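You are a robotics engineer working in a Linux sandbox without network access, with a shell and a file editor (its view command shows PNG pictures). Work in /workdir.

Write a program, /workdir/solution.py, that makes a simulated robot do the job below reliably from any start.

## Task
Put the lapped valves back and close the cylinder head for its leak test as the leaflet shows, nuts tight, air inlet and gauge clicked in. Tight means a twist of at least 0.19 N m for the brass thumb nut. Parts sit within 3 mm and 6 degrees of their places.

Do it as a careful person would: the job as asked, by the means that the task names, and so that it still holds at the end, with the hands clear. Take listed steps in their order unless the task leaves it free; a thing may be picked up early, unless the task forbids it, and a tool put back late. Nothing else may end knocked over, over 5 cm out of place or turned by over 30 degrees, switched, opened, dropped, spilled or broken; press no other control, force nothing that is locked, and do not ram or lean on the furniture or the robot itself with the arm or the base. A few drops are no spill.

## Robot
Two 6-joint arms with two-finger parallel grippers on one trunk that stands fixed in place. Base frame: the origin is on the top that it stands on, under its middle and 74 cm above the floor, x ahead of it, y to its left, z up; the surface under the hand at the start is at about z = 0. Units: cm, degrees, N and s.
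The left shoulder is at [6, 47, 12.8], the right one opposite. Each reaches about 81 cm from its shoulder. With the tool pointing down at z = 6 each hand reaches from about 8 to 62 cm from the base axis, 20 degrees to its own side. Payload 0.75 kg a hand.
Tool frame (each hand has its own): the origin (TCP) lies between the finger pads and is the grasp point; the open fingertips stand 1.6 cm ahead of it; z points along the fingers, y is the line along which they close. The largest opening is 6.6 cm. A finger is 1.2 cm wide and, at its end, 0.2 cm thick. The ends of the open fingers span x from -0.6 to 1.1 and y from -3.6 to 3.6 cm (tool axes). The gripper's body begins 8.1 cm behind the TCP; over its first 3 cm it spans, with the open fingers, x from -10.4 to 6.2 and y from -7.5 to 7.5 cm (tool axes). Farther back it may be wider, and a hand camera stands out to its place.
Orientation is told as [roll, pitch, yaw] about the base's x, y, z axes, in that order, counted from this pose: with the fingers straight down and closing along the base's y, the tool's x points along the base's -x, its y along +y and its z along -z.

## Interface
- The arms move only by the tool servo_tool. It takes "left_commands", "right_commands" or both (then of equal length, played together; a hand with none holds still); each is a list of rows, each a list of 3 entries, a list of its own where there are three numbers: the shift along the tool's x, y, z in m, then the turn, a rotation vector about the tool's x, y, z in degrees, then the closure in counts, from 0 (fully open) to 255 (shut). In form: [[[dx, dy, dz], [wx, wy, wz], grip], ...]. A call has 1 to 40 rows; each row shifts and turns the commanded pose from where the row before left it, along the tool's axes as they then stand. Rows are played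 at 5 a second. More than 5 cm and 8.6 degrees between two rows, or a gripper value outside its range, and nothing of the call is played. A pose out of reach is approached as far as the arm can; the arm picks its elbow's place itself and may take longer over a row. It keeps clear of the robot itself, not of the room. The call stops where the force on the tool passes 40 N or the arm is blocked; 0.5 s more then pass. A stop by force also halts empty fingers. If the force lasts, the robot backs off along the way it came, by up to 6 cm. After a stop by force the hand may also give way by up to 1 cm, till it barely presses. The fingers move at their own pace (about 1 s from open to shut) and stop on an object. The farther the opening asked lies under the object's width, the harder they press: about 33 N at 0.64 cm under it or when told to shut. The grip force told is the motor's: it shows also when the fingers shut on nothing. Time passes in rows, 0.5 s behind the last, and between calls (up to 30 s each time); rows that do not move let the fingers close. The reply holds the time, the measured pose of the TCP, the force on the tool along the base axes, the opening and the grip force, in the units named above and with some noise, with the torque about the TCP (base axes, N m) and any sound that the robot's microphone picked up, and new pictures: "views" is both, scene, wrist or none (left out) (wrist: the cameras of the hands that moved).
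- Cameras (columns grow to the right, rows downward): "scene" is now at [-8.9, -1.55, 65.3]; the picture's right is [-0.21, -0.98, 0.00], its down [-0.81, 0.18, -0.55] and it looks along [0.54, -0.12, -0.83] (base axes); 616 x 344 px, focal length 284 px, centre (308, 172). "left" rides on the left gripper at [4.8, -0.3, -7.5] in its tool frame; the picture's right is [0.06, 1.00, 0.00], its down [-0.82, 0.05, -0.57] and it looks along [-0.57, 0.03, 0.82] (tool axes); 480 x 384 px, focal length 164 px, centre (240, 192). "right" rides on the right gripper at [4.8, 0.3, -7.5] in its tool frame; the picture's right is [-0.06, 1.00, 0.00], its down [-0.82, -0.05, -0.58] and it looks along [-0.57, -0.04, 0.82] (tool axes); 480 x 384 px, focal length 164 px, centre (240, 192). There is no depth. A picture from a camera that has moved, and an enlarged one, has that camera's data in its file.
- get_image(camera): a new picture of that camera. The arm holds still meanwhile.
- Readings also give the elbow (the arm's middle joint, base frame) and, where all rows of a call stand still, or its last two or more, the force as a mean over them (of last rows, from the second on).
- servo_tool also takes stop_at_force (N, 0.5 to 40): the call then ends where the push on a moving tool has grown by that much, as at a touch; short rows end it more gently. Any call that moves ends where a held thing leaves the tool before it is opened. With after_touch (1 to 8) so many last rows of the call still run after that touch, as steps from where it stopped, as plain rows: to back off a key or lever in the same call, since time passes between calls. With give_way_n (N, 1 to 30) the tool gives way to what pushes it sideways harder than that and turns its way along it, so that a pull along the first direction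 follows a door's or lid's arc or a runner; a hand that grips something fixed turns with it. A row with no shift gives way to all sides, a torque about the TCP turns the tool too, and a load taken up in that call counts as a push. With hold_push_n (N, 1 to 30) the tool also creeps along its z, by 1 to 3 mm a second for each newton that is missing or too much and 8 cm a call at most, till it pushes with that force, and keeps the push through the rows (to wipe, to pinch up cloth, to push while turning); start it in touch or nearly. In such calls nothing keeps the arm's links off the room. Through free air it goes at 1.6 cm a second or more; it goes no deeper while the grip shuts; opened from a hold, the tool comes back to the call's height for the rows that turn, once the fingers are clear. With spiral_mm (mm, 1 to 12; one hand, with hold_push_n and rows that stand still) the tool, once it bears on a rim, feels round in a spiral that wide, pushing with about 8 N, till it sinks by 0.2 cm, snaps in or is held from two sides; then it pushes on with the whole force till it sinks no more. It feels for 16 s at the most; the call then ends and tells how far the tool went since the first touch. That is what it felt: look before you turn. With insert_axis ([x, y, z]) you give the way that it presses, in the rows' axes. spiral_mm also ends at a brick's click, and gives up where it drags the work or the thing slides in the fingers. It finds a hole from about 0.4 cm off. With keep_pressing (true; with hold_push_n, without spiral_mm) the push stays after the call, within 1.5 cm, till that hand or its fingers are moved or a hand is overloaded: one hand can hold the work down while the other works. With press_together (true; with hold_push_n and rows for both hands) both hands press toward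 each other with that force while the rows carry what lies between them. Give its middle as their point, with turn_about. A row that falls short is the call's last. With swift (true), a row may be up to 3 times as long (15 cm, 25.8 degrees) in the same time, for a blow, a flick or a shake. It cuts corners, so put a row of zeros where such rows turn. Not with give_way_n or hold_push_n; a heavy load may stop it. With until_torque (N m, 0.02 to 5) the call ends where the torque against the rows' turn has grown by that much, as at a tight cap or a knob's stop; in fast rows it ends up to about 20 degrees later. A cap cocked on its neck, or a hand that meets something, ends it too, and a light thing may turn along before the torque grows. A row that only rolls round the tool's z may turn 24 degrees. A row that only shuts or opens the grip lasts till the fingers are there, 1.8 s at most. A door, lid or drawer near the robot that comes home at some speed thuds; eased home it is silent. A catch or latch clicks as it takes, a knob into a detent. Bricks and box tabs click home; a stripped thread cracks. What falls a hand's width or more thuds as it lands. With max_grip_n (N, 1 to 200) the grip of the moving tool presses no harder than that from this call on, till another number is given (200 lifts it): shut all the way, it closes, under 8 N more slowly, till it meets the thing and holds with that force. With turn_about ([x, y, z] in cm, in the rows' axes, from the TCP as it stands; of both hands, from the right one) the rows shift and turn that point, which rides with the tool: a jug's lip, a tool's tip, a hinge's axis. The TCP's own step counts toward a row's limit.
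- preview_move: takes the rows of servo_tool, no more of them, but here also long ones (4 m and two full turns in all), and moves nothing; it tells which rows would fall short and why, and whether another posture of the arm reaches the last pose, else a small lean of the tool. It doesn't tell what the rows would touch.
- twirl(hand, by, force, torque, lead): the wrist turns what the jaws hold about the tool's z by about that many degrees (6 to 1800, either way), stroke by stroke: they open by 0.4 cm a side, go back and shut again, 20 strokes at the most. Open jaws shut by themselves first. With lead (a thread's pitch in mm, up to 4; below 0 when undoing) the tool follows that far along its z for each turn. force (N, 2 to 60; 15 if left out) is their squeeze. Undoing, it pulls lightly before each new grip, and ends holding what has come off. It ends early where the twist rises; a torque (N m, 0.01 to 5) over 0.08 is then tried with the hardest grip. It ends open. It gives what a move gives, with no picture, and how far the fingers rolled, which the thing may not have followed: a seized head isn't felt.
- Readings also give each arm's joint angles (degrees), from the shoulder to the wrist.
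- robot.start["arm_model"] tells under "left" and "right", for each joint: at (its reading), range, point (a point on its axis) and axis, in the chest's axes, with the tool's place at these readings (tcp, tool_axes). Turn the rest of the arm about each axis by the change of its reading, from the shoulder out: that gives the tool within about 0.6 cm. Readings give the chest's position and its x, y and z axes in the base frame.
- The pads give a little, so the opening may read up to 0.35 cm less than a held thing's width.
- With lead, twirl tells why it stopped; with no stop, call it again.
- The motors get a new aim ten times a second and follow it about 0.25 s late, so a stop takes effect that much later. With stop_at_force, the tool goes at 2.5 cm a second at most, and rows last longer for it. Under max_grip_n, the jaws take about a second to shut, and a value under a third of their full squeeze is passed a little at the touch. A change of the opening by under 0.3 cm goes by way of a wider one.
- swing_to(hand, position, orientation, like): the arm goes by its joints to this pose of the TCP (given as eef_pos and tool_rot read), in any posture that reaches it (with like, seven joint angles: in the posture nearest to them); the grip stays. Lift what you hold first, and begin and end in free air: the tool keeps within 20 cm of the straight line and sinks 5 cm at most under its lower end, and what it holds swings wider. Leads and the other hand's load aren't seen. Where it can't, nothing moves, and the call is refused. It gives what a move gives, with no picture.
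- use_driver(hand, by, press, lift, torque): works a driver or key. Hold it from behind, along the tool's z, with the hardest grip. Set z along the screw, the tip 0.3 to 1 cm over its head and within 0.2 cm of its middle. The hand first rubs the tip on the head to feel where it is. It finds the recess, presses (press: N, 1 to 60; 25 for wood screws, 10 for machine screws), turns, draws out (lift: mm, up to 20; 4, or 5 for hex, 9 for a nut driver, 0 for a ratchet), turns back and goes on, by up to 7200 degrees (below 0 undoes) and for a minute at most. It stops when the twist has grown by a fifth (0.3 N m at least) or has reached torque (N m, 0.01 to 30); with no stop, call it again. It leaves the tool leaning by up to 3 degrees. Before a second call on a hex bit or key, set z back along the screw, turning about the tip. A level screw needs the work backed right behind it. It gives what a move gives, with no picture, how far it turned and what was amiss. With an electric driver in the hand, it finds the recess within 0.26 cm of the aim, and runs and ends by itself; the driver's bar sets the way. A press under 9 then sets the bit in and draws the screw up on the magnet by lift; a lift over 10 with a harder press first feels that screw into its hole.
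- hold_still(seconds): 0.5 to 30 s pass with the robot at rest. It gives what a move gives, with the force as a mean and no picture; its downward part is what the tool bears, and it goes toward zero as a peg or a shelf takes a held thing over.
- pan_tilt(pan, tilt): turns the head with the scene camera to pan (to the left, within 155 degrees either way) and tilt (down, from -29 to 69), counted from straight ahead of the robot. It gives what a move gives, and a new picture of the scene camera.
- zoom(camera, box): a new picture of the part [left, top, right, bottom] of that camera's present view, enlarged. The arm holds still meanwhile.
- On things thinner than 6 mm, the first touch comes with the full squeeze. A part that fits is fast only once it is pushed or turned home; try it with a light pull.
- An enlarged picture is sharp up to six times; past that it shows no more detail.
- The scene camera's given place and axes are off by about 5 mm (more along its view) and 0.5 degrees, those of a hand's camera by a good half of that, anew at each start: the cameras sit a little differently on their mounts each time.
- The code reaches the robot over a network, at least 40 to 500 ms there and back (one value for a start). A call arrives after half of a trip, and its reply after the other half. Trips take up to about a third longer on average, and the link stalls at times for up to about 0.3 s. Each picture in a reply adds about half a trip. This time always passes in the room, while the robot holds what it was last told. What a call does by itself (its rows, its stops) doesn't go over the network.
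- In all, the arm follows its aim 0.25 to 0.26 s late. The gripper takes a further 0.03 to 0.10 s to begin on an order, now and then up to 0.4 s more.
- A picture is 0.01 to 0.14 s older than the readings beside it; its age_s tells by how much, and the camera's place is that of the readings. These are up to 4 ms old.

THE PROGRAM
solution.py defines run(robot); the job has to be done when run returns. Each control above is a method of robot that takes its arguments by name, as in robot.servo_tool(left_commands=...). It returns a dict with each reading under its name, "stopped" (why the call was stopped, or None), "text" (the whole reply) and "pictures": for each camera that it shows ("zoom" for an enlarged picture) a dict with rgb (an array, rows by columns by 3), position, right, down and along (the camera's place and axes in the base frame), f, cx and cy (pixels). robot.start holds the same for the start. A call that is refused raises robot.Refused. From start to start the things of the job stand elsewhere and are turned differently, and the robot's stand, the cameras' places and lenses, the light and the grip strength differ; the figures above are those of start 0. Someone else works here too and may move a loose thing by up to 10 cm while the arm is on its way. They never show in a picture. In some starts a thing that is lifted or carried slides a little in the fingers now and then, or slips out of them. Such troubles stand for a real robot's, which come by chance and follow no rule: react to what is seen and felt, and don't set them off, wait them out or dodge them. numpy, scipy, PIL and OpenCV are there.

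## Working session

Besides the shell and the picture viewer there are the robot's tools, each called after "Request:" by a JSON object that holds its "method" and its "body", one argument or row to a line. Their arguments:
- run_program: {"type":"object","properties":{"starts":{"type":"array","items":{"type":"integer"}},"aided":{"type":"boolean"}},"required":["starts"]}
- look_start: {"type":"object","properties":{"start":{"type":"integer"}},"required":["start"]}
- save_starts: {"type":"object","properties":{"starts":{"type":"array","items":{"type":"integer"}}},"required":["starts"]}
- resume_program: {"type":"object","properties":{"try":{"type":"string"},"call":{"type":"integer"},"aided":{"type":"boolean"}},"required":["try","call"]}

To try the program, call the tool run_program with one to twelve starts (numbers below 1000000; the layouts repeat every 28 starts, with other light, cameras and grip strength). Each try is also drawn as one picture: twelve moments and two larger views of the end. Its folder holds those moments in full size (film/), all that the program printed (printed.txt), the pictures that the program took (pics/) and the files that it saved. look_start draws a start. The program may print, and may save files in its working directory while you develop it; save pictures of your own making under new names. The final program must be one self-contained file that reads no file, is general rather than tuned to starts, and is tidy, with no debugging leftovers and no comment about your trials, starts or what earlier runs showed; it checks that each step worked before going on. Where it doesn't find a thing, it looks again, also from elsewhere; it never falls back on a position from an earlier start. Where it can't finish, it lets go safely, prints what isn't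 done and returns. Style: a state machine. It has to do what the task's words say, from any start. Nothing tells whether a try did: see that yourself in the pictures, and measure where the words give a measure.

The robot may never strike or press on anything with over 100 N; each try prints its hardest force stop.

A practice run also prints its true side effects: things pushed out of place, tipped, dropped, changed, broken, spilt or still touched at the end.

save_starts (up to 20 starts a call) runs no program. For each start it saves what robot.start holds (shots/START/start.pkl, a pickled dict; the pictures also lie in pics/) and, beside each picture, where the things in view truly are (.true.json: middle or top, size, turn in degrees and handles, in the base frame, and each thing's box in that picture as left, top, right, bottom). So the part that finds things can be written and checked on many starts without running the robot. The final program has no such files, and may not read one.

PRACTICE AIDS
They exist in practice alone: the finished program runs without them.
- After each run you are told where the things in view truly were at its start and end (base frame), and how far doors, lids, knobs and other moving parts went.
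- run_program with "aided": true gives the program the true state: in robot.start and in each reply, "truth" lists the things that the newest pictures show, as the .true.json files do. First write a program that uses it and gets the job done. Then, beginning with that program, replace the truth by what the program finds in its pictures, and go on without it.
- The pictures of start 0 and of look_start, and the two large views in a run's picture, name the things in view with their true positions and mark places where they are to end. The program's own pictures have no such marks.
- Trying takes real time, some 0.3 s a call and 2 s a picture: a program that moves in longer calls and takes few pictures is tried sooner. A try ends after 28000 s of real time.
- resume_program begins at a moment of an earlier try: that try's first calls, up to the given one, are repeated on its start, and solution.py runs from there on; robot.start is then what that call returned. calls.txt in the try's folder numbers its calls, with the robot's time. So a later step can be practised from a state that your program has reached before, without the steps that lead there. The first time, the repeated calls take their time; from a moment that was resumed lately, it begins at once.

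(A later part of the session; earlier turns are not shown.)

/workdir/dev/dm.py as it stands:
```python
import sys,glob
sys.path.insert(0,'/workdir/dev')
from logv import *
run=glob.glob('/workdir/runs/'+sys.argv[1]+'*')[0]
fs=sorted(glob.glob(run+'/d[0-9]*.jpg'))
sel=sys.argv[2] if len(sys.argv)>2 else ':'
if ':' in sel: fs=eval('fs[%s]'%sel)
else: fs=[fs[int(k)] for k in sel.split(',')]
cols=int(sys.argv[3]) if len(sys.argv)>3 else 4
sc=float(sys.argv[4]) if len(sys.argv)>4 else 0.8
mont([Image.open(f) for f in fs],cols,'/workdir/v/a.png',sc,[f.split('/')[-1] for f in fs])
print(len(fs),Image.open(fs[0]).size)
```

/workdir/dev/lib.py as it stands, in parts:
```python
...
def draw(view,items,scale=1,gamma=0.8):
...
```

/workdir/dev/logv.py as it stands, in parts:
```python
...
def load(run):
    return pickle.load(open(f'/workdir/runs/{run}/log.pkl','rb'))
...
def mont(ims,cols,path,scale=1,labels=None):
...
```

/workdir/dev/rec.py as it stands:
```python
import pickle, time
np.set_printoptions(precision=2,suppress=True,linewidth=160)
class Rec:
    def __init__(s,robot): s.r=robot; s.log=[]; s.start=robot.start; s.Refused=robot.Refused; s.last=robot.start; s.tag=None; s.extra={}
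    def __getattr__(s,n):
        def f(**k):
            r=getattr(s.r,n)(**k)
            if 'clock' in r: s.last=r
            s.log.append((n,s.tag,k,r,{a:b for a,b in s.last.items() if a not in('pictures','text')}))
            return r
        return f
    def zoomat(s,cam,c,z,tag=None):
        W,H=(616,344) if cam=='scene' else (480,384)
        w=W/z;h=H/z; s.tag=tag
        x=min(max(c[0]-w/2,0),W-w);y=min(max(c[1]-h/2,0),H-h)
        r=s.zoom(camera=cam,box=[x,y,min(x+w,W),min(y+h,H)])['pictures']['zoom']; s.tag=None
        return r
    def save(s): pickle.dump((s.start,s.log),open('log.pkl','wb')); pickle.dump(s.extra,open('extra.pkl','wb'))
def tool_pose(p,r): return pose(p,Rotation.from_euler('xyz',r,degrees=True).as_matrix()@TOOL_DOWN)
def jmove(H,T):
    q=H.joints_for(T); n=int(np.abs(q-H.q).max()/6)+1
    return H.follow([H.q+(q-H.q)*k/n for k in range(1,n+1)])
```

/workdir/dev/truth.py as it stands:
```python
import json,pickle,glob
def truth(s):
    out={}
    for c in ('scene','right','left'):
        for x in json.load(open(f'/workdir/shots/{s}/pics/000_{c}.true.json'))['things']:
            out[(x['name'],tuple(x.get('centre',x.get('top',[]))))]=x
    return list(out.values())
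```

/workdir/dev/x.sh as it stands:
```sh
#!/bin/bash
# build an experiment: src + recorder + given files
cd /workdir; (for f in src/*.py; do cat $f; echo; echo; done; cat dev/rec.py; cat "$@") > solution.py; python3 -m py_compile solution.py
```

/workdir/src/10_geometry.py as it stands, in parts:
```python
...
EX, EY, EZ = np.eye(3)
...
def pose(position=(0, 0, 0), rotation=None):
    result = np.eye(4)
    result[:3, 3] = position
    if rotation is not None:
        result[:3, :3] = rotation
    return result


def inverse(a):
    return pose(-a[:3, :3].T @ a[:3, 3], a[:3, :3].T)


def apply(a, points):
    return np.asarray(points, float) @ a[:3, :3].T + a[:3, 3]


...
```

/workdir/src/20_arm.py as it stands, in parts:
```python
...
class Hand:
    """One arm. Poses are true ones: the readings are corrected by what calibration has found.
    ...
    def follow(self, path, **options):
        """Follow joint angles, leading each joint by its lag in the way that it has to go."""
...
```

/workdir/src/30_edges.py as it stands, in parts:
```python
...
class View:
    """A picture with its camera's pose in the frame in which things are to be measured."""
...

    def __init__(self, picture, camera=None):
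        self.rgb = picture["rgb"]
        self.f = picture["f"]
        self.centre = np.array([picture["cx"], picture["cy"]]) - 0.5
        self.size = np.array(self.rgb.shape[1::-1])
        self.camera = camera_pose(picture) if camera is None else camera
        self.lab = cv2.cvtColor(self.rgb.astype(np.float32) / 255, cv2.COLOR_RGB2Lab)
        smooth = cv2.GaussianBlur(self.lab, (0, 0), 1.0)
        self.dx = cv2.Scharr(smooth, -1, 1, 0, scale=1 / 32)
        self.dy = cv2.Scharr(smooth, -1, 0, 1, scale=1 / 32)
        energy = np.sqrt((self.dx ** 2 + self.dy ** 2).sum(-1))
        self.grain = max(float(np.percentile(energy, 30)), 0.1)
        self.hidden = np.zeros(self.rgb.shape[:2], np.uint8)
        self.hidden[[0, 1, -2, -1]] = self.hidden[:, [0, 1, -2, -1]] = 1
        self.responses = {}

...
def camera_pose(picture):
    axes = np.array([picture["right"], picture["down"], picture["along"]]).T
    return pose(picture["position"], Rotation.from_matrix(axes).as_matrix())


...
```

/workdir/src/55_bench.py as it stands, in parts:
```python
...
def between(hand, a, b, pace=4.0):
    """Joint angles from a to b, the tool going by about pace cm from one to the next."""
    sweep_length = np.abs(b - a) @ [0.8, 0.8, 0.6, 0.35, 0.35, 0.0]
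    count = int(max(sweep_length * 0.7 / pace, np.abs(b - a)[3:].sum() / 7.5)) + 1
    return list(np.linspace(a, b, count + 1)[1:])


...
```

Request:
{"method": "resume_program", "body": {
  "try": "023_start0",
  "call": 150,
  "aided": true
}}

```text
start 0: the program ran to its end; ended at 278 s after 67 calls; force stops 0; side effects: none; picture: runs/024_start0/film.png
truly, at the start (base frame, cm): large lapped valve middle [8.8, -13.3, 0.7], turned -26.0 degrees; small lapped valve middle [13.6, -4.0, 0.6], turned -72.0 degrees; hollow dowel middle [14.8, -15.7, 1.0], turned 46.0 degrees; hollow dowel middle [31.6, -24.6, 1.0], turned 115.0 degrees; red rubber seal middle [37.5, 8.8, 1.4], turned -70.0 degrees; blue test plate middle [44.9, -36.4, 1.4], turned 127.0 degrees; brass thumb nut middle [7.1, -30.8, 1.6], turned -78.0 degrees; brass thumb nut middle [13.3, -36.4, 1.6], turned 76.0 degrees; brass thumb nut middle [49.3, -14.9, 1.6], turned -113.0 degrees; brass thumb nut middle [39.7, -21.3, 1.6], turned -100.0 degrees; yellow air inlet middle [37.0, -26.7, 2.2], turned 5.0 degrees; pressure gauge middle [19.7, -21.6, 2.5], turned 121.0 degrees; long reflector middle [36.5, 39.4, 1.0], turned -90.0 degrees; nut board middle [27.3, -34.6, 0.9], turned -90.0 degrees; orange indicator bulb middle [30.5, 27.0, 2.9], turned -90.0 degrees; black lamp surround middle [46.5, 46.0, 0.7], turned -90.0 degrees
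truly, at the end (base frame, cm): large lapped valve middle [8.8, -13.3, 0.7], turned -26.0 degrees; small lapped valve middle [13.6, -4.0, 0.6], turned -72.0 degrees; hollow dowel middle [31.6, -11.9, 10.5], turned -89.0 degrees; red rubber seal middle [28.5, -14.1, 10.4], turned -90.0 degrees; blue test plate middle [28.5, -14.1, 11.9], turned -90.0 degrees; brass thumb nut middle [7.1, -30.8, 1.6], turned -78.0 degrees; brass thumb nut middle [13.3, -36.4, 1.6], turned 76.0 degrees; brass thumb nut middle [25.6, -18.1, 13.3], turned -67.0 degrees; brass thumb nut middle [45.8, -28.5, 1.6], turned -179.0 degrees; yellow air inlet middle [28.4, -17.0, 14.4], turned 80.0 degrees; pressure gauge middle [28.4, -13.6, 14.7], turned -15.0 degrees; white roller middle [32.3, -48.6, 1.6], turned -180.0 degrees; white roller middle [32.3, -53.0, 1.6], turned -180.0 degrees; long reflector middle [36.5, 39.4, 1.0], turned -90.0 degrees; worn brown roller middle [41.3, -48.6, 1.6], turned -180.0 degrees; new blue roller middle [23.3, -48.6, 1.6], turned -180.0 degrees
.9
     []
  down to 0.00 [ 0.06 -0.02  0.17] tilt 0.2 F [ 9.7 11.1  2.8] gap 1.23 None None 232.7
     []
  down to -0.30 [0.05 0.   0.06] tilt 0.5 F [ 4.1  5.8 14.6] gap 1.23 None None 233.4
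     ['heard: snap']
  down to -0.60 [0.06 0.01 0.06] tilt 0.6 F [ 0.9  1.7 19.9] gap 1.23 None None 234.4
     []
  down to -0.90 [ 0.1   0.06 -0.04] tilt 0.8 F [-0.1 -1.4 22.6] gap 1.23 None None 235.4
     []
  down to -1.20 [ 0.11  0.08 -0.09] tilt 1.2 F [-1.3 -2.3 23. ] gap 1.23 None None 236.5
     []
 low [-0.07  0.02 -0.04] [-0.34 -0.81 -0.  ] 0.39 gap 1.23
  pull [ 0.18  0.2  -0.11] tilt 2.8 F [ 8.8 10.8  2.3] gap 1.23 None None 237.6
     []
  pull [ 0.19  0.21 -0.12] tilt 2.9 F [10.2 14.1  0.4] gap 1.23 None None 238.3
     []
  pull [ 0.19  0.21 -0.12] tilt 3.0 F [12.  15.4 -3.2] gap 1.23 None None 239.1
     []
 site [-0.06 -0.05 -0.05 -0.02 -0.09 -0.07] 0.51 517
gauge [0. 0. 4.] (np.float64(15.0), 0.8) 241.0
 look [ 0.06 -0.04 -0.11] [-0.14 -0.22  0.  ] 0.95
 look2 [-0.03  0.03  0.05] [ 0.13  0.25 -0.  ] 0.78
 at [-0.12 -0.   -0.  ] [0.05 0.1  0.37]
 gap 4.08 of 4.20 32.9 [-1.3 -0.5  7.3]
 held [ 0.06 -0.03  0.01] [-0.64 -0.02 -0.17] 0.86 gap 4.08
 site [-0.09 -0.04  0.02  0.16 -0.19 -0.1 ] 0.52 389
  trim [ 0.03 -0.02  0.99] tilt 0.6 F [ 8.8 14.5  2.5] gap 4.08 None None 263.0
  sunk [ 0.14 -0.03  0.5 ] tilt 1.0 F [2.6 1.7 5. ] gap 4.08 None None 263.8
  down to 0.30 [0.15 0.01 0.07] tilt 0.5 F [ 9.3 13.   2.7] gap 4.08 None None 264.6
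     []
  down to 0.00 [ 0.15 -0.    0.07] tilt 0.4 F [ 9.8 12.6  5.1] gap 4.08 None None 265.4
     []
  down to -0.30 [ 0.17  0.   -0.03] tilt 0.2 F [ 8.7 12.5  6.2] gap 4.09 None None 266.1
     ['heard: snap']
  down to -0.60 [ 0.15  0.03 -0.04] tilt 0.7 F [ 2.9  4.  17.2] gap 4.09 None None 267.1
     []
  down to -0.90 [ 0.14  0.06 -0.04] tilt 1.1 F [ 3.8  5.3 22.6] gap 4.09 None None 268.1
     []
  down to -1.20 [ 0.14  0.09 -0.04] tilt 1.6 F [ 5.   6.5 25.8] gap 4.09 None None 269.2
     []
 low [ 0.    0.02 -0.05] [-0.23  1.83 -0.07] 0.88 gap 4.09
  pull [ 0.08  0.   -0.02] tilt 0.2 F [11.  16.5  3.7] gap 4.09 None None 270.3
     []
  pull [ 0.08  0.01 -0.01] tilt 0.2 F [ 8.4 13.  -3.3] gap 4.09 None None 271.1
     []
  pull [ 0.08  0.02 -0.02] tilt 0.3 F [ 9.8 14.  -4.1] gap 4.09 None None 271.9
     []
 site [-0.1  -0.04  0.04  0.05 -0.11 -0.04] 0.59 678
  TRUTH blue test plate [28.5, -14.1, 11.9] 0 -90.0
  TRUTH yellow air inlet [28.4, -17.0, 14.4] 0 80.0
  TRUTH pressure gauge [28.4, -13.6, 14.7] 0 -15.0
```

```bash
cd /workdir; cat runs/024*/printed.txt | cut -c1-330 | head -24;  python3 dev/dm.py 024 : 4 0.8
```

```text
air inlet [0.  0.  2.4] (np.float64(0.0), 0.7) 210.9
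 look [ 0.09  0.02 -0.03] [-0.44 -0.65 -0.  ] 0.74
 look2 [ 0.   -0.01  0.02] [-0.19 -0.12 -0.  ] 0.66
 at [-0.08  0.12  0.2 ] [ 0.12 -0.01 -0.19]
 gap 1.23 of 1.39 32.8 [-4.6 -2.9  1.6]
 held [-0.1  -0.   -0.03] [-0.01 -0.41  0.  ] 0.48 gap 1.23
 site [-0.05 -0.06 -0.01  0.06  0.07 -0.19] 0.49 269
  trim [-0.03 -0.02  1.19] tilt 0.2 F [2.3 2.6 1.3] gap 1.23 None None 229.6
  sunk [-0.04 -0.06  0.99] tilt 0.7 F [-2.3 -4.2  0.5] gap 1.23 None None 230.4
  more [0.04 0.   0.72] tilt 0.9 F [0.4 0.5 3.4] gap 1.23 None None 231.2
  down to 0.30 [0.03 0.02 0.22] tilt 0.4 F [ 8.7 11.9  2.1] gap 1.23 None None 231.9
     []
  down to 0.00 [ 0.06 -0.02  0.17] tilt 0.2 F [ 9.7 11.1  2.8] gap 1.23 None None 232.7
     []
  down to -0.30 [0.05 0.   0.06] tilt 0.5 F [ 4.1  5.8 14.6] gap 1.23 None None 233.4
     ['heard: snap']
  down to -0.60 [0.06 0.01 0.06] tilt 0.6 F [ 0.9  1.7 19.9] gap 1.23 None None 234.4
     []
  down to -0.90 [ 0.1   0.06 -0.04] tilt 0.8 F [-0.1 -1.4 22.6] gap 1.23 None None 235.4
     []
  down to -1.20 [ 0.11  0.08 -0.09] tilt 1.2 F [-1.3 -2.3 23. ] gap 1.23 None None 236.5
     []
 low [-0.07  0.02 -0.04] [-0.34 -0.81 -0.  ] 0.39 gap 1.23
  pull [ 0.18  0.2  -0.11] tilt 2.8 F [ 8.8 10.8  2.3] gap 1.23 None None 237.6
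12 (480, 384)
```

View /workdir/v/a.png

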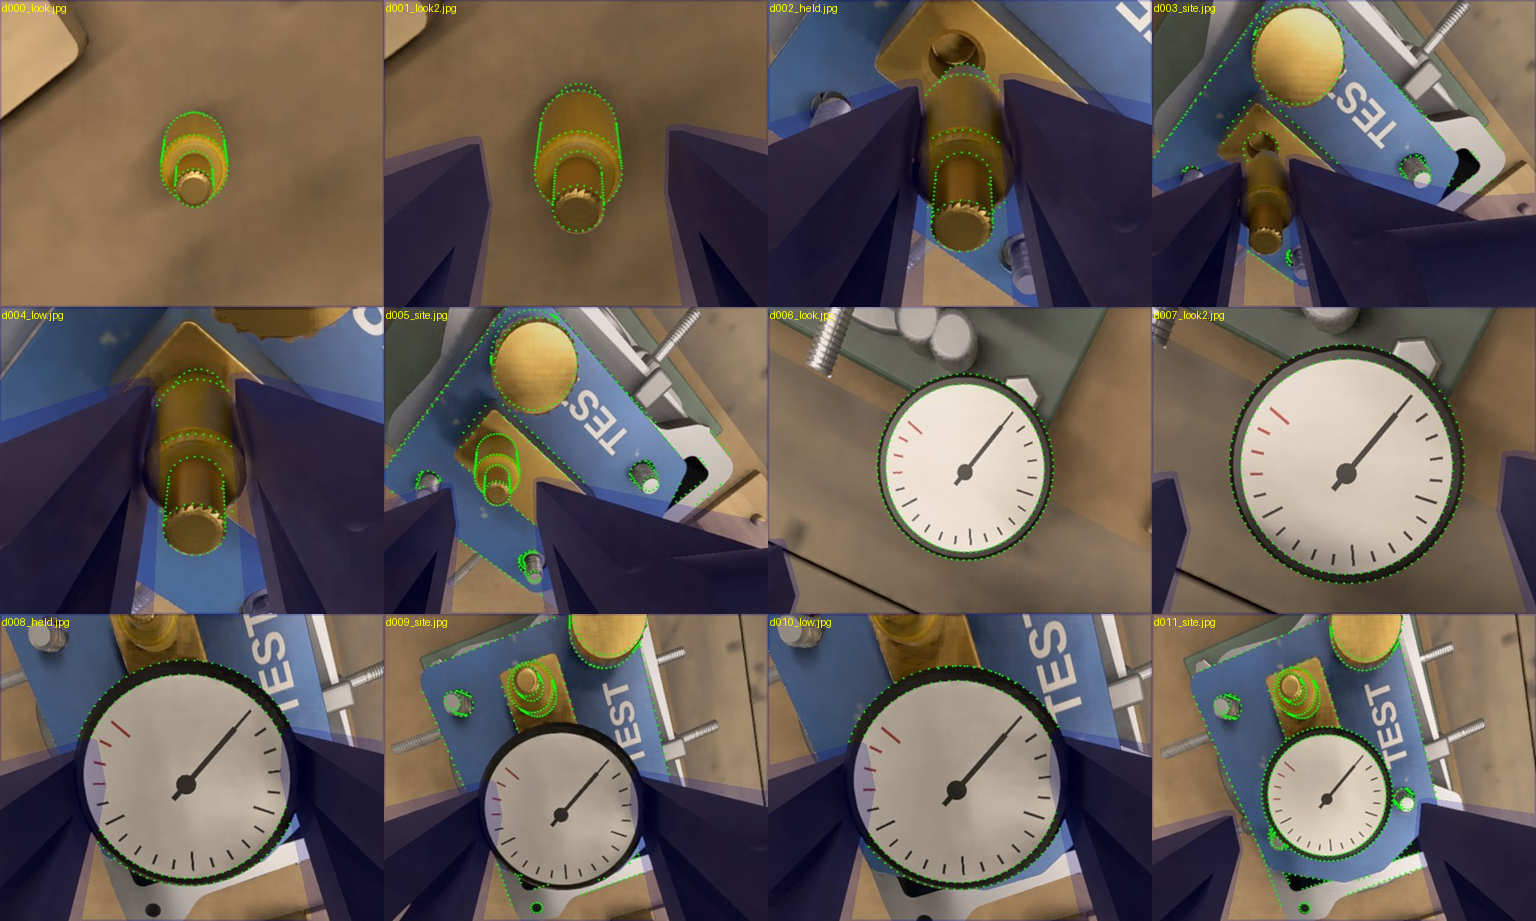

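```bash
cd /workdir
python3 - <<'EOF'
import sys; sys.path.insert(0,'/workdir/dev')
from truth import truth
import numpy as np
nom={'large lapped valve':(82,.7),'small lapped valve':(83,.6),'hollow dowel':(0,1),'red rubber seal':(0,1.4),'blue test plate':(0,1.4),'brass thumb nut':(0,1.6),'yellow air inlet':(0,2.2),'pressure gauge':(0,2.5)}
import collections
oth=collections.defaultdict(list)
for s in range(28):
    o=[]
    for x in truth(s):
        n=nom.get(x['name'])
        if n and (abs(x['tilt']-n[0])>1 or abs(x['centre'][2]-n[1])>0.15): o.append('%s t%d z%.1f'%(' '.join(x['name'].split()[::2]),x['tilt'],x['centre'][2]))
        if not n: oth[x['name']].append(x.get('centre',x.get('top'))+[x.get('yaw',0)])
    print(s,o)
for k,v in oth.items():
    v=np.array(v); print(k,len(v),v.min(0),v.max(0))
EOF
cat > src/65_survey.py <<'EOF'
# --------------------------------------------------------------------------------------------
# Overviews: enlarged pictures joined into one that looks straight down
# --------------------------------------------------------------------------------------------

WORK_AREA = (-4.0, 57.0, -68.0, 30.0)
STRAIGHT_DOWN = np.array([-EY, -EX, -EZ]).T


def lens_matrix(picture):
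    return np.array([[picture["f"], 0, picture["cx"] - 0.5], [0, picture["f"], picture["cy"] - 0.5], [0, 0, 1]])


def tiles(lens, camera, area, height, density):
    """Boxes of a camera's picture that cover an area (x0, x1, y0, y1) with density pixels a cm."""
    size = np.array(lens["rgb"].shape[1::-1], float)
    x, y = np.meshgrid(np.linspace(*area[:2], 40), np.linspace(*area[2:], 40))
    local = apply(inverse(camera), np.c_[x.ravel(), y.ravel(), np.full(x.size, height)])
    local = local[local[:, 2] > 1]
    pixels = lens["f"] * local[:, :2] / local[:, 2:] + [lens["cx"], lens["cy"]]
    inside = ((pixels > 0) & (pixels < size)).all(1)
    pixels, depths, boxes = pixels[inside], local[inside, 2], []
    top, bottom = (pixels[:, 1].min(), pixels[:, 1].max()) if len(pixels) else (0, 0)
    while top < bottom - 2:
        depth = depths[np.abs(pixels[:, 1] - top) < size[1] / 4].mean()
        span = size / np.clip(density * depth / lens["f"], 1, 6)
        top = min(top, size[1] - span[1])
        columns = pixels[np.abs(pixels[:, 1] - top - span[1] / 2) < span[1] / 2 + 2, 0]
        count = max(int(np.ceil(np.ptp(columns) / (0.98 * span[0]) - 0.15)), 1)
        middles = (columns.min() + columns.max()) / 2 + (np.arange(count) - (count - 1) / 2) * 0.98 * span[0]
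        for left in np.clip(middles - span[0] / 2, 0, size[0] - span[0]):
            boxes.append([left, top, min(left + span[0], size[0]), min(top + span[1], size[1])])
        top += 0.97 * span[1] if top + span[1] < size[1] else size[1]
    return boxes


def mosaic(pictures, camera, area, height, density):
    """One view, straight down from the camera's place, of an area at this height."""
    eye, size = camera[:3, 3], (int(density * (area[3] - area[2])), int(density * (area[1] - area[0])))
    whole = {"f": density * (eye[2] - height), "cx": density * (area[3] - eye[1]), "cy": density * (area[1] - eye[0])}
    total, weight = np.zeros((size[1], size[0], 3), np.float32), np.zeros((size[1], size[0]), np.float32)
    for picture in pictures:
        warp = lens_matrix(picture) @ camera[:3, :3].T @ STRAIGHT_DOWN @ np.linalg.inv(lens_matrix(whole))
        inner = np.pad(np.ones(np.array(picture["rgb"].shape[:2]) - 2, np.float32), 1)
        rgb, share = (cv2.warpPerspective(image, warp, size, flags=cv2.INTER_LINEAR | cv2.WARP_INVERSE_MAP)
                      for image in (picture["rgb"], inner))
        share = (share > 0.99).astype(np.float32)
        total += rgb * share[..., None]
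        weight += share
    whole["rgb"] = np.rint(total / np.maximum(weight, 1)[..., None]).astype(np.uint8)
    return View(whole, pose(eye, STRAIGHT_DOWN), cv2.dilate((weight == 0).astype(np.uint8), np.ones((7, 7))))
EOF
python3 - <<'EOF'
p='/workdir/src/30_edges.py'; s=open(p).read()
s=s.replace("    def __init__(self, picture, camera=None):","    def __init__(self, picture, camera=None, hidden=None):")
s=s.replace('''        energy = np.sqrt((self.dx ** 2 + self.dy ** 2).sum(-1))
        self.grain = max(float(np.percentile(energy, 30)), 0.1)
        self.hidden = np.zeros(self.rgb.shape[:2], np.uint8)
''','''        self.hidden = np.zeros(self.rgb.shape[:2], np.uint8) if hidden is None else hidden
        self.energy = np.sqrt((self.dx ** 2 + self.dy ** 2).sum(-1))
        self.grain = max(float(np.percentile(np.r_[self.energy[self.hidden == 0][::7], 1.0], 30)), 0.1)
''')
open(p,'w').write(s)
EOF
cat > dev/e12.py <<'EOF'
def run(robot):
    t0=time.time(); hands={s:Hand(robot,s) for s in ('right','left')}
    for s,a in (('right',-40),('left',25)):
        H=hands[s]; H.follow(between(H,H.q,np.array([a,-22,88,0,110,0.]),6))
    r=robot.pan_tilt(pan=-18,tilt=54); lens=r['pictures']['scene']; cam=camera_pose(lens); out=[]; tr={}
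    for b in tiles(lens,cam,WORK_AREA,0,15):
        z=robot.zoom(camera='scene',box=[float(v) for v in b]); out.append(z['pictures']['zoom'])
        for x in z.get('truth',[])+r.get('truth',[])+robot.start.get('truth',[]): tr[x['name'],tuple(x.get('centre',x.get('top',[])))]=x
    pickle.dump((lens,out,list(tr.values())),open('tiles.pkl','wb')); print(len(out),time.time()-t0)
EOF
dev/x.sh dev/e12.py
```

```text
0 []
1 ['large valve t88 z1.2', 'brass nut t0 z2.4']
2 ['yellow inlet t0 z3.0']
3 ['brass nut t0 z2.4']
4 ['small valve t76 z1.0', 'brass nut t0 z2.4', 'pressure t90 z2.1']
5 ['pressure t62 z1.5']
6 ['hollow t0 z1.8']
7 ['brass nut t180 z1.6', 'pressure t53 z1.8']
8 ['yellow inlet t90 z0.7']
9 ['brass nut t0 z2.2', 'brass nut t0 z2.4']
10 ['yellow inlet t0 z3.0']
11 []
12 []
13 ['large valve t97 z1.6', 'brass nut t90 z1.2']
14 ['yellow inlet t90 z0.7']
15 ['small valve t97 z1.4', 'pressure t90 z2.1']
16 []
17 []
18 []
19 []
20 ['large valve t88 z1.2']
21 ['hollow t0 z1.8']
22 ['small valve t97 z1.4', 'hollow t0 z1.8']
23 []
24 ['brass nut t0 z2.4', 'pressure t90 z2.1']
25 ['hollow t0 z1.8']
26 []
27 ['hollow t0 z1.8']
long reflector 14 [ 36.5  29.4   1.  -90. ] [ 36.5  39.4   1.  -90. ]
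nut board 18 [ 23.4 -54.7   0.9 -92. ] [ 27.5 -29.6   0.9 -79. ]
orange indicator bulb 12 [ 30.5  22.    2.9 -90. ] [ 30.5  27.    2.9 -90. ]
black lamp surround 14 [ 46.5  26.    0.7 -90. ] [ 46.5  46.    0.7 -90. ]
clear stop bulb 11 [ 25.   22.    3.1 -90. ] [ 25.   27.    3.1 -90. ]
white roller 13 [  29.1  -58.6    1.6 -180. ] [ 32.3 -43.6   1.6 180. ]
worn brown roller 10 [  37.6  -56.2    1.6 -180. ] [ 41.3 -48.6   1.6 180. ]
new blue roller 3 [  23.3  -53.6    1.6 -180. ] [ 23.3 -43.6   1.6 180. ]
valve block 12 [ 21.2 -13.5   1.6 -94. ] [ 26.3  11.5   1.6 -62. ]
seal rest 10 [  36.7  -11.2    0.6 -107. ] [ 41.5  13.5   0.6 -70. ]
piston box 1 [ 27.5  76.    2.5 -86. ] [ 27.5  76.    2.5 -86. ]
tail lamp leaflet 3 [ 63.6  36.   13.3 -90. ] [ 63.6  46.   13.3 -90. ]
push rivet 1 [ 36.2  22.    1.7 -90. ] [ 36.2  22.    1.7 -90. ]
```

Request:
{"method": "run_program", "body": {
  "starts": [28,29,30,31],
  "aided": true
}}

```text
start 28: the program ran to its end; ended at 6 s after 15 calls; force stops 0; side effects: none; picture: runs/025_start28/film.png
truly, at the start (base frame, cm): large lapped valve middle [8.8, -13.3, 0.7], turned -26.0 degrees; small lapped valve middle [13.6, -4.0, 0.6], turned -72.0 degrees; hollow dowel middle [31.6, -24.6, 1.0], turned 115.0 degrees; red rubber seal middle [37.5, 8.8, 1.4], turned -70.0 degrees; blue test plate middle [44.9, -36.4, 1.4], turned 127.0 degrees; brass thumb nut middle [7.1, -30.8, 1.6], turned -78.0 degrees; brass thumb nut middle [13.3, -36.4, 1.6], turned 76.0 degrees; brass thumb nut middle [49.3, -14.9, 1.6], turned -113.0 degrees; brass thumb nut middle [39.7, -21.3, 1.6], turned -100.0 degrees; yellow air inlet middle [37.0, -26.7, 2.2], turned 5.0 degrees; pressure gauge middle [19.7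, -21.6, 2.5], turned 121.0 degrees; white roller middle [32.3, -48.6, 1.6], turned -180.0 degrees; black lamp surround middle [46.5, 46.0, 0.7], turned -90.0 degrees; worn brown roller middle [41.3, -48.6, 1.6], turned -180.0 degrees; long reflector middle [36.5, 39.4, 1.0], turned -90.0 degrees; white roller middle [32.3, -53.0, 1.6], turned -180.0 degrees
truly, at the end (base frame, cm): large lapped valve middle [8.8, -13.3, 0.7], turned -26.0 degrees; small lapped valve middle [13.6, -4.0, 0.6], turned -72.0 degrees; hollow dowel middle [14.8, -15.7, 1.0], turned 46.0 degrees; red rubber seal middle [37.5, 8.8, 1.4], turned -70.0 degrees; blue test plate middle [44.9, -36.4, 1.4], turned 127.0 degrees; brass thumb nut middle [7.1, -30.8, 1.6], turned -78.0 degrees; brass thumb nut middle [13.3, -36.4, 1.6], turned 76.0 degrees; brass thumb nut middle [49.3, -14.9, 1.6], turned -113.0 degrees; brass thumb nut middle [39.7, -21.3, 1.6], turned -100.0 degrees; yellow air inlet middle [37.0, -26.7, 2.2], turned 5.0 degrees; pressure gauge middle [19.7, -21.6, 2.5], turned 121.0 degrees; new blue roller middle [23.3, -57.4, 1.6], turned -180.0 degrees; new blue roller middle [23.3, -53.0, 1.6], turned -180.0 degrees; white roller middle [32.3, -57.4, 1.6], turned -180.0 degrees; spacer ring middle [26.5, -68.0, 0.6], turned -90.0 degrees; white roller middle [32.3, -53.0, 1.6], turned -180.0 degrees
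12 8.131649017333984

start 29: the program ran to its end; ended at 8 s after 14 calls; force stops 0; side effects: none; picture: runs/025_start29/film.png
truly, at the start (base frame, cm): large lapped valve middle [10.5, 9.8, 1.2], turned -147.0 degrees; small lapped valve middle [44.7, 2.7, 0.6], turned 140.0 degrees; hollow dowel middle [38.3, 14.4, 1.0], turned 7.0 degrees; hollow dowel middle [18.9, -26.6, 1.0], turned -156.0 degrees; red rubber seal middle [28.7, 6.5, 1.4], turned -110.0 degrees; blue test plate middle [45.2, -28.5, 1.4], turned 75.0 degrees; brass thumb nut middle [6.2, -19.8, 1.6], turned -164.0 degrees; brass thumb nut middle [29.1, -41.9, 2.4], turned 170.0 degrees; brass thumb nut middle [11.1, -20.0, 1.6], turned 123.0 degrees; brass thumb nut middle [15.9, -9.2, 1.6], turned -106.0 degrees; yellow air inlet middle [40.0, -6.0, 2.2], turned 135.0 degrees; pressure gauge middle [19.9, -41.4, 2.5], turned -65.0 degrees; long reflector middle [36.5, 39.4, 1.0], turned -90.0 degrees; nut board middle [27.5, -36.8, 0.9], turned -92.0 degrees; white roller middle [32.3, -48.6, 1.6], turned 180.0 degrees; orange indicator bulb middle [30.5, 27.0, 2.9], turned -90.0 degrees
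truly, at the end (base frame, cm): large lapped valve middle [10.5, 9.8, 1.2], turned -147.0 degrees; small lapped valve middle [44.7, 2.7, 0.6], turned 140.0 degrees; hollow dowel middle [38.3, 14.4, 1.0], turned 7.0 degrees; red rubber seal middle [28.7, 6.5, 1.4], turned -110.0 degrees; blue test plate middle [45.2, -28.5, 1.4], turned 75.0 degrees; brass thumb nut middle [6.2, -19.8, 1.6], turned -164.0 degrees; brass thumb nut middle [29.1, -41.9, 2.4], turned 170.0 degrees; brass thumb nut middle [11.1, -20.0, 1.6], turned 123.0 degrees; brass thumb nut middle [15.9, -9.2, 1.6], turned -106.0 degrees; pressure gauge middle [19.9, -41.4, 2.5], turned -65.0 degrees; new blue roller middle [23.3, -57.4, 1.6], turned 180.0 degrees; new blue roller middle [23.3, -53.0, 1.6], turned 180.0 degrees; white roller middle [32.3, -57.4, 1.6], turned 180.0 degrees; spacer ring middle [26.5, -68.0, 0.6], turned -90.0 degrees; white roller middle [32.3, -53.0, 1.6], turned 180.0 degrees; new blue roller middle [23.3, -48.6, 1.6], turned 180.0 degrees
11 9.97806692123413

start 30: the program ran to its end; ended at 8 s after 15 calls; force stops 0; side effects: none; picture: runs/025_start30/film.png
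truly, at the start (base frame, cm): large lapped valve middle [13.9, -0.3, 0.7], turned 4.0 degrees; small lapped valve middle [47.8, 1.6, 0.6], turned -50.0 degrees; hollow dowel middle [11.1, -23.2, 1.0], turned 138.0 degrees; hollow dowel middle [14.7, -23.5, 1.0], turned 112.0 degrees; red rubber seal middle [36.5, 3.6, 1.4], turned -88.0 degrees; blue test plate middle [41.1, -12.4, 1.4], turned -80.0 degrees; brass thumb nut middle [42.1, -21.5, 1.6], turned 3.0 degrees; brass thumb nut middle [42.4, -43.2, 1.6], turned -31.0 degrees; brass thumb nut middle [49.4, -26.1, 1.6], turned 38.0 degrees; brass thumb nut middle [37.7, -38.0, 1.6], turned -77.0 degrees; yellow air inlet middle [21.5, -39.9, 3.0], turned 114.0 degrees; pressure gauge middle [20.8, -31.0, 2.5], turned -13.0 degrees; nut board middle [23.4, -38.3, 0.9], turned -79.0 degrees; black lamp surround middle [46.5, 41.0, 0.7], turned -90.0 degrees; long reflector middle [36.5, 34.4, 1.0], turned -90.0 degrees; tail lamp leaflet middle [63.6, 41.0, 13.3], turned -90.0 degrees
truly, at the end (base frame, cm): large lapped valve middle [13.9, -0.3, 0.7], turned 4.0 degrees; small lapped valve middle [47.8, 1.6, 0.6], turned -50.0 degrees; hollow dowel middle [11.1, -23.2, 1.0], turned 138.0 degrees; hollow dowel middle [14.7, -23.5, 1.0], turned 112.0 degrees; red rubber seal middle [36.5, 3.6, 1.4], turned -88.0 degrees; blue test plate middle [41.1, -12.4, 1.4], turned -80.0 degrees; brass thumb nut middle [42.1, -21.5, 1.6], turned 3.0 degrees; brass thumb nut middle [42.4, -43.2, 1.6], turned -31.0 degrees; brass thumb nut middle [49.4, -26.1, 1.6], turned 38.0 degrees; brass thumb nut middle [37.7, -38.0, 1.6], turned -77.0 degrees; yellow air inlet middle [21.5, -39.9, 3.0], turned 114.0 degrees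; pressure gauge middle [20.8, -31.0, 2.5], turned -13.0 degrees; new blue roller middle [23.3, -62.4, 1.6], turned -180.0 degrees; new blue roller middle [23.3, -58.0, 1.6], turned -180.0 degrees; new blue roller middle [23.3, -53.6, 1.6], turned -180.0 degrees; white roller middle [32.3, -62.4, 1.6], turned -180.0 degrees
12 11.091686725616455

start 31: the program ran to its end; ended at 7 s after 14 calls; force stops 0; side effects: none; picture: runs/025_start31/film.png
truly, at the start (base frame, cm): large lapped valve middle [16.7, -4.5, 0.7], turned 155.0 degrees; small lapped valve middle [45.5, -24.0, 0.6], turned 30.0 degrees; hollow dowel middle [15.5, -17.2, 1.0], turned -11.0 degrees; hollow dowel middle [40.3, -23.7, 1.0], turned -126.0 degrees; red rubber seal middle [38.1, -10.4, 1.4], turned -107.0 degrees; blue test plate middle [43.3, -58.9, 1.4], turned 19.0 degrees; brass thumb nut middle [38.9, -28.6, 1.6], turned -43.0 degrees; brass thumb nut middle [24.7, -49.1, 2.4], turned -76.0 degrees; brass thumb nut middle [47.0, -32.9, 1.6], turned -2.0 degrees; yellow air inlet middle [51.2, -47.4, 2.2], turned -152.0 degrees; pressure gauge middle [43.4, -40.1, 2.5], turned 22.0 degrees; valve block middle [24.9, -13.5, 1.6], turned -90.0 degrees; seal rest middle [37.5, -11.2, 0.6], turned -107.0 degrees; nut board middle [25.8, -54.7, 0.9], turned -85.0 degrees; piston box middle [27.5, 76.0, 2.5], turned -86.0 degrees; black lamp surround middle [46.5, 26.0, 0.7], turned -90.0 degrees
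truly, at the end (base frame, cm): large lapped valve middle [16.7, -4.5, 0.7], turned 155.0 degrees; small lapped valve middle [45.5, -24.0, 0.6], turned 30.0 degrees; red rubber seal middle [38.1, -10.4, 1.4], turned -107.0 degrees; blue test plate middle [43.3, -58.9, 1.4], turned 19.0 degrees; brass thumb nut middle [38.9, -28.6, 1.6], turned -43.0 degrees; brass thumb nut middle [8.8, -60.3, 1.6], turned -20.0 degrees; brass thumb nut middle [24.7, -49.1, 2.4], turned -76.0 degrees; brass thumb nut middle [47.0, -32.9, 1.6], turned -2.0 degrees; yellow air inlet middle [51.2, -47.4, 2.2], turned -152.0 degrees; pressure gauge middle [43.4, -40.1, 2.5], turned 22.0 degrees; new blue roller middle [23.3, -68.6, 1.6], turned 180.0 degrees; new blue roller middle [23.3, -73.0, 1.6], turned 180.0 degrees; white roller middle [32.3, -68.6, 1.6], turned 180.0 degrees; nut board middle [25.8, -54.7, 0.9], turned -85.0 degrees; white roller middle [32.3, -73.0, 1.6], turned 180.0 degrees; new blue roller middle [23.3, -77.4, 1.6], turned 180.0 degrees
11 9.332323789596558
```

```bash
cd /workdir/dev; cat > m12.py <<'EOF'
from lib import *
def scene(s,density=14,height=0):
    lens,out,tr=pickle.load(open(sorted(glob.glob('/workdir/runs/*_start%d/tiles.pkl'%s))[-1],'rb'))
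    return mosaic(out,camera_pose(lens),WORK_AREA,height,density),tr
if __name__=='__main__':
    ims=[draw(scene(int(s))[0],[],1,0.8) for s in sys.argv[2:]]
    mont(ims,2 if len(ims)>1 else 1,'../v/a.png',float(sys.argv[1]))
EOF
python3 m12.py 0.7 28 29 30 31
```

```text
(no output)
```

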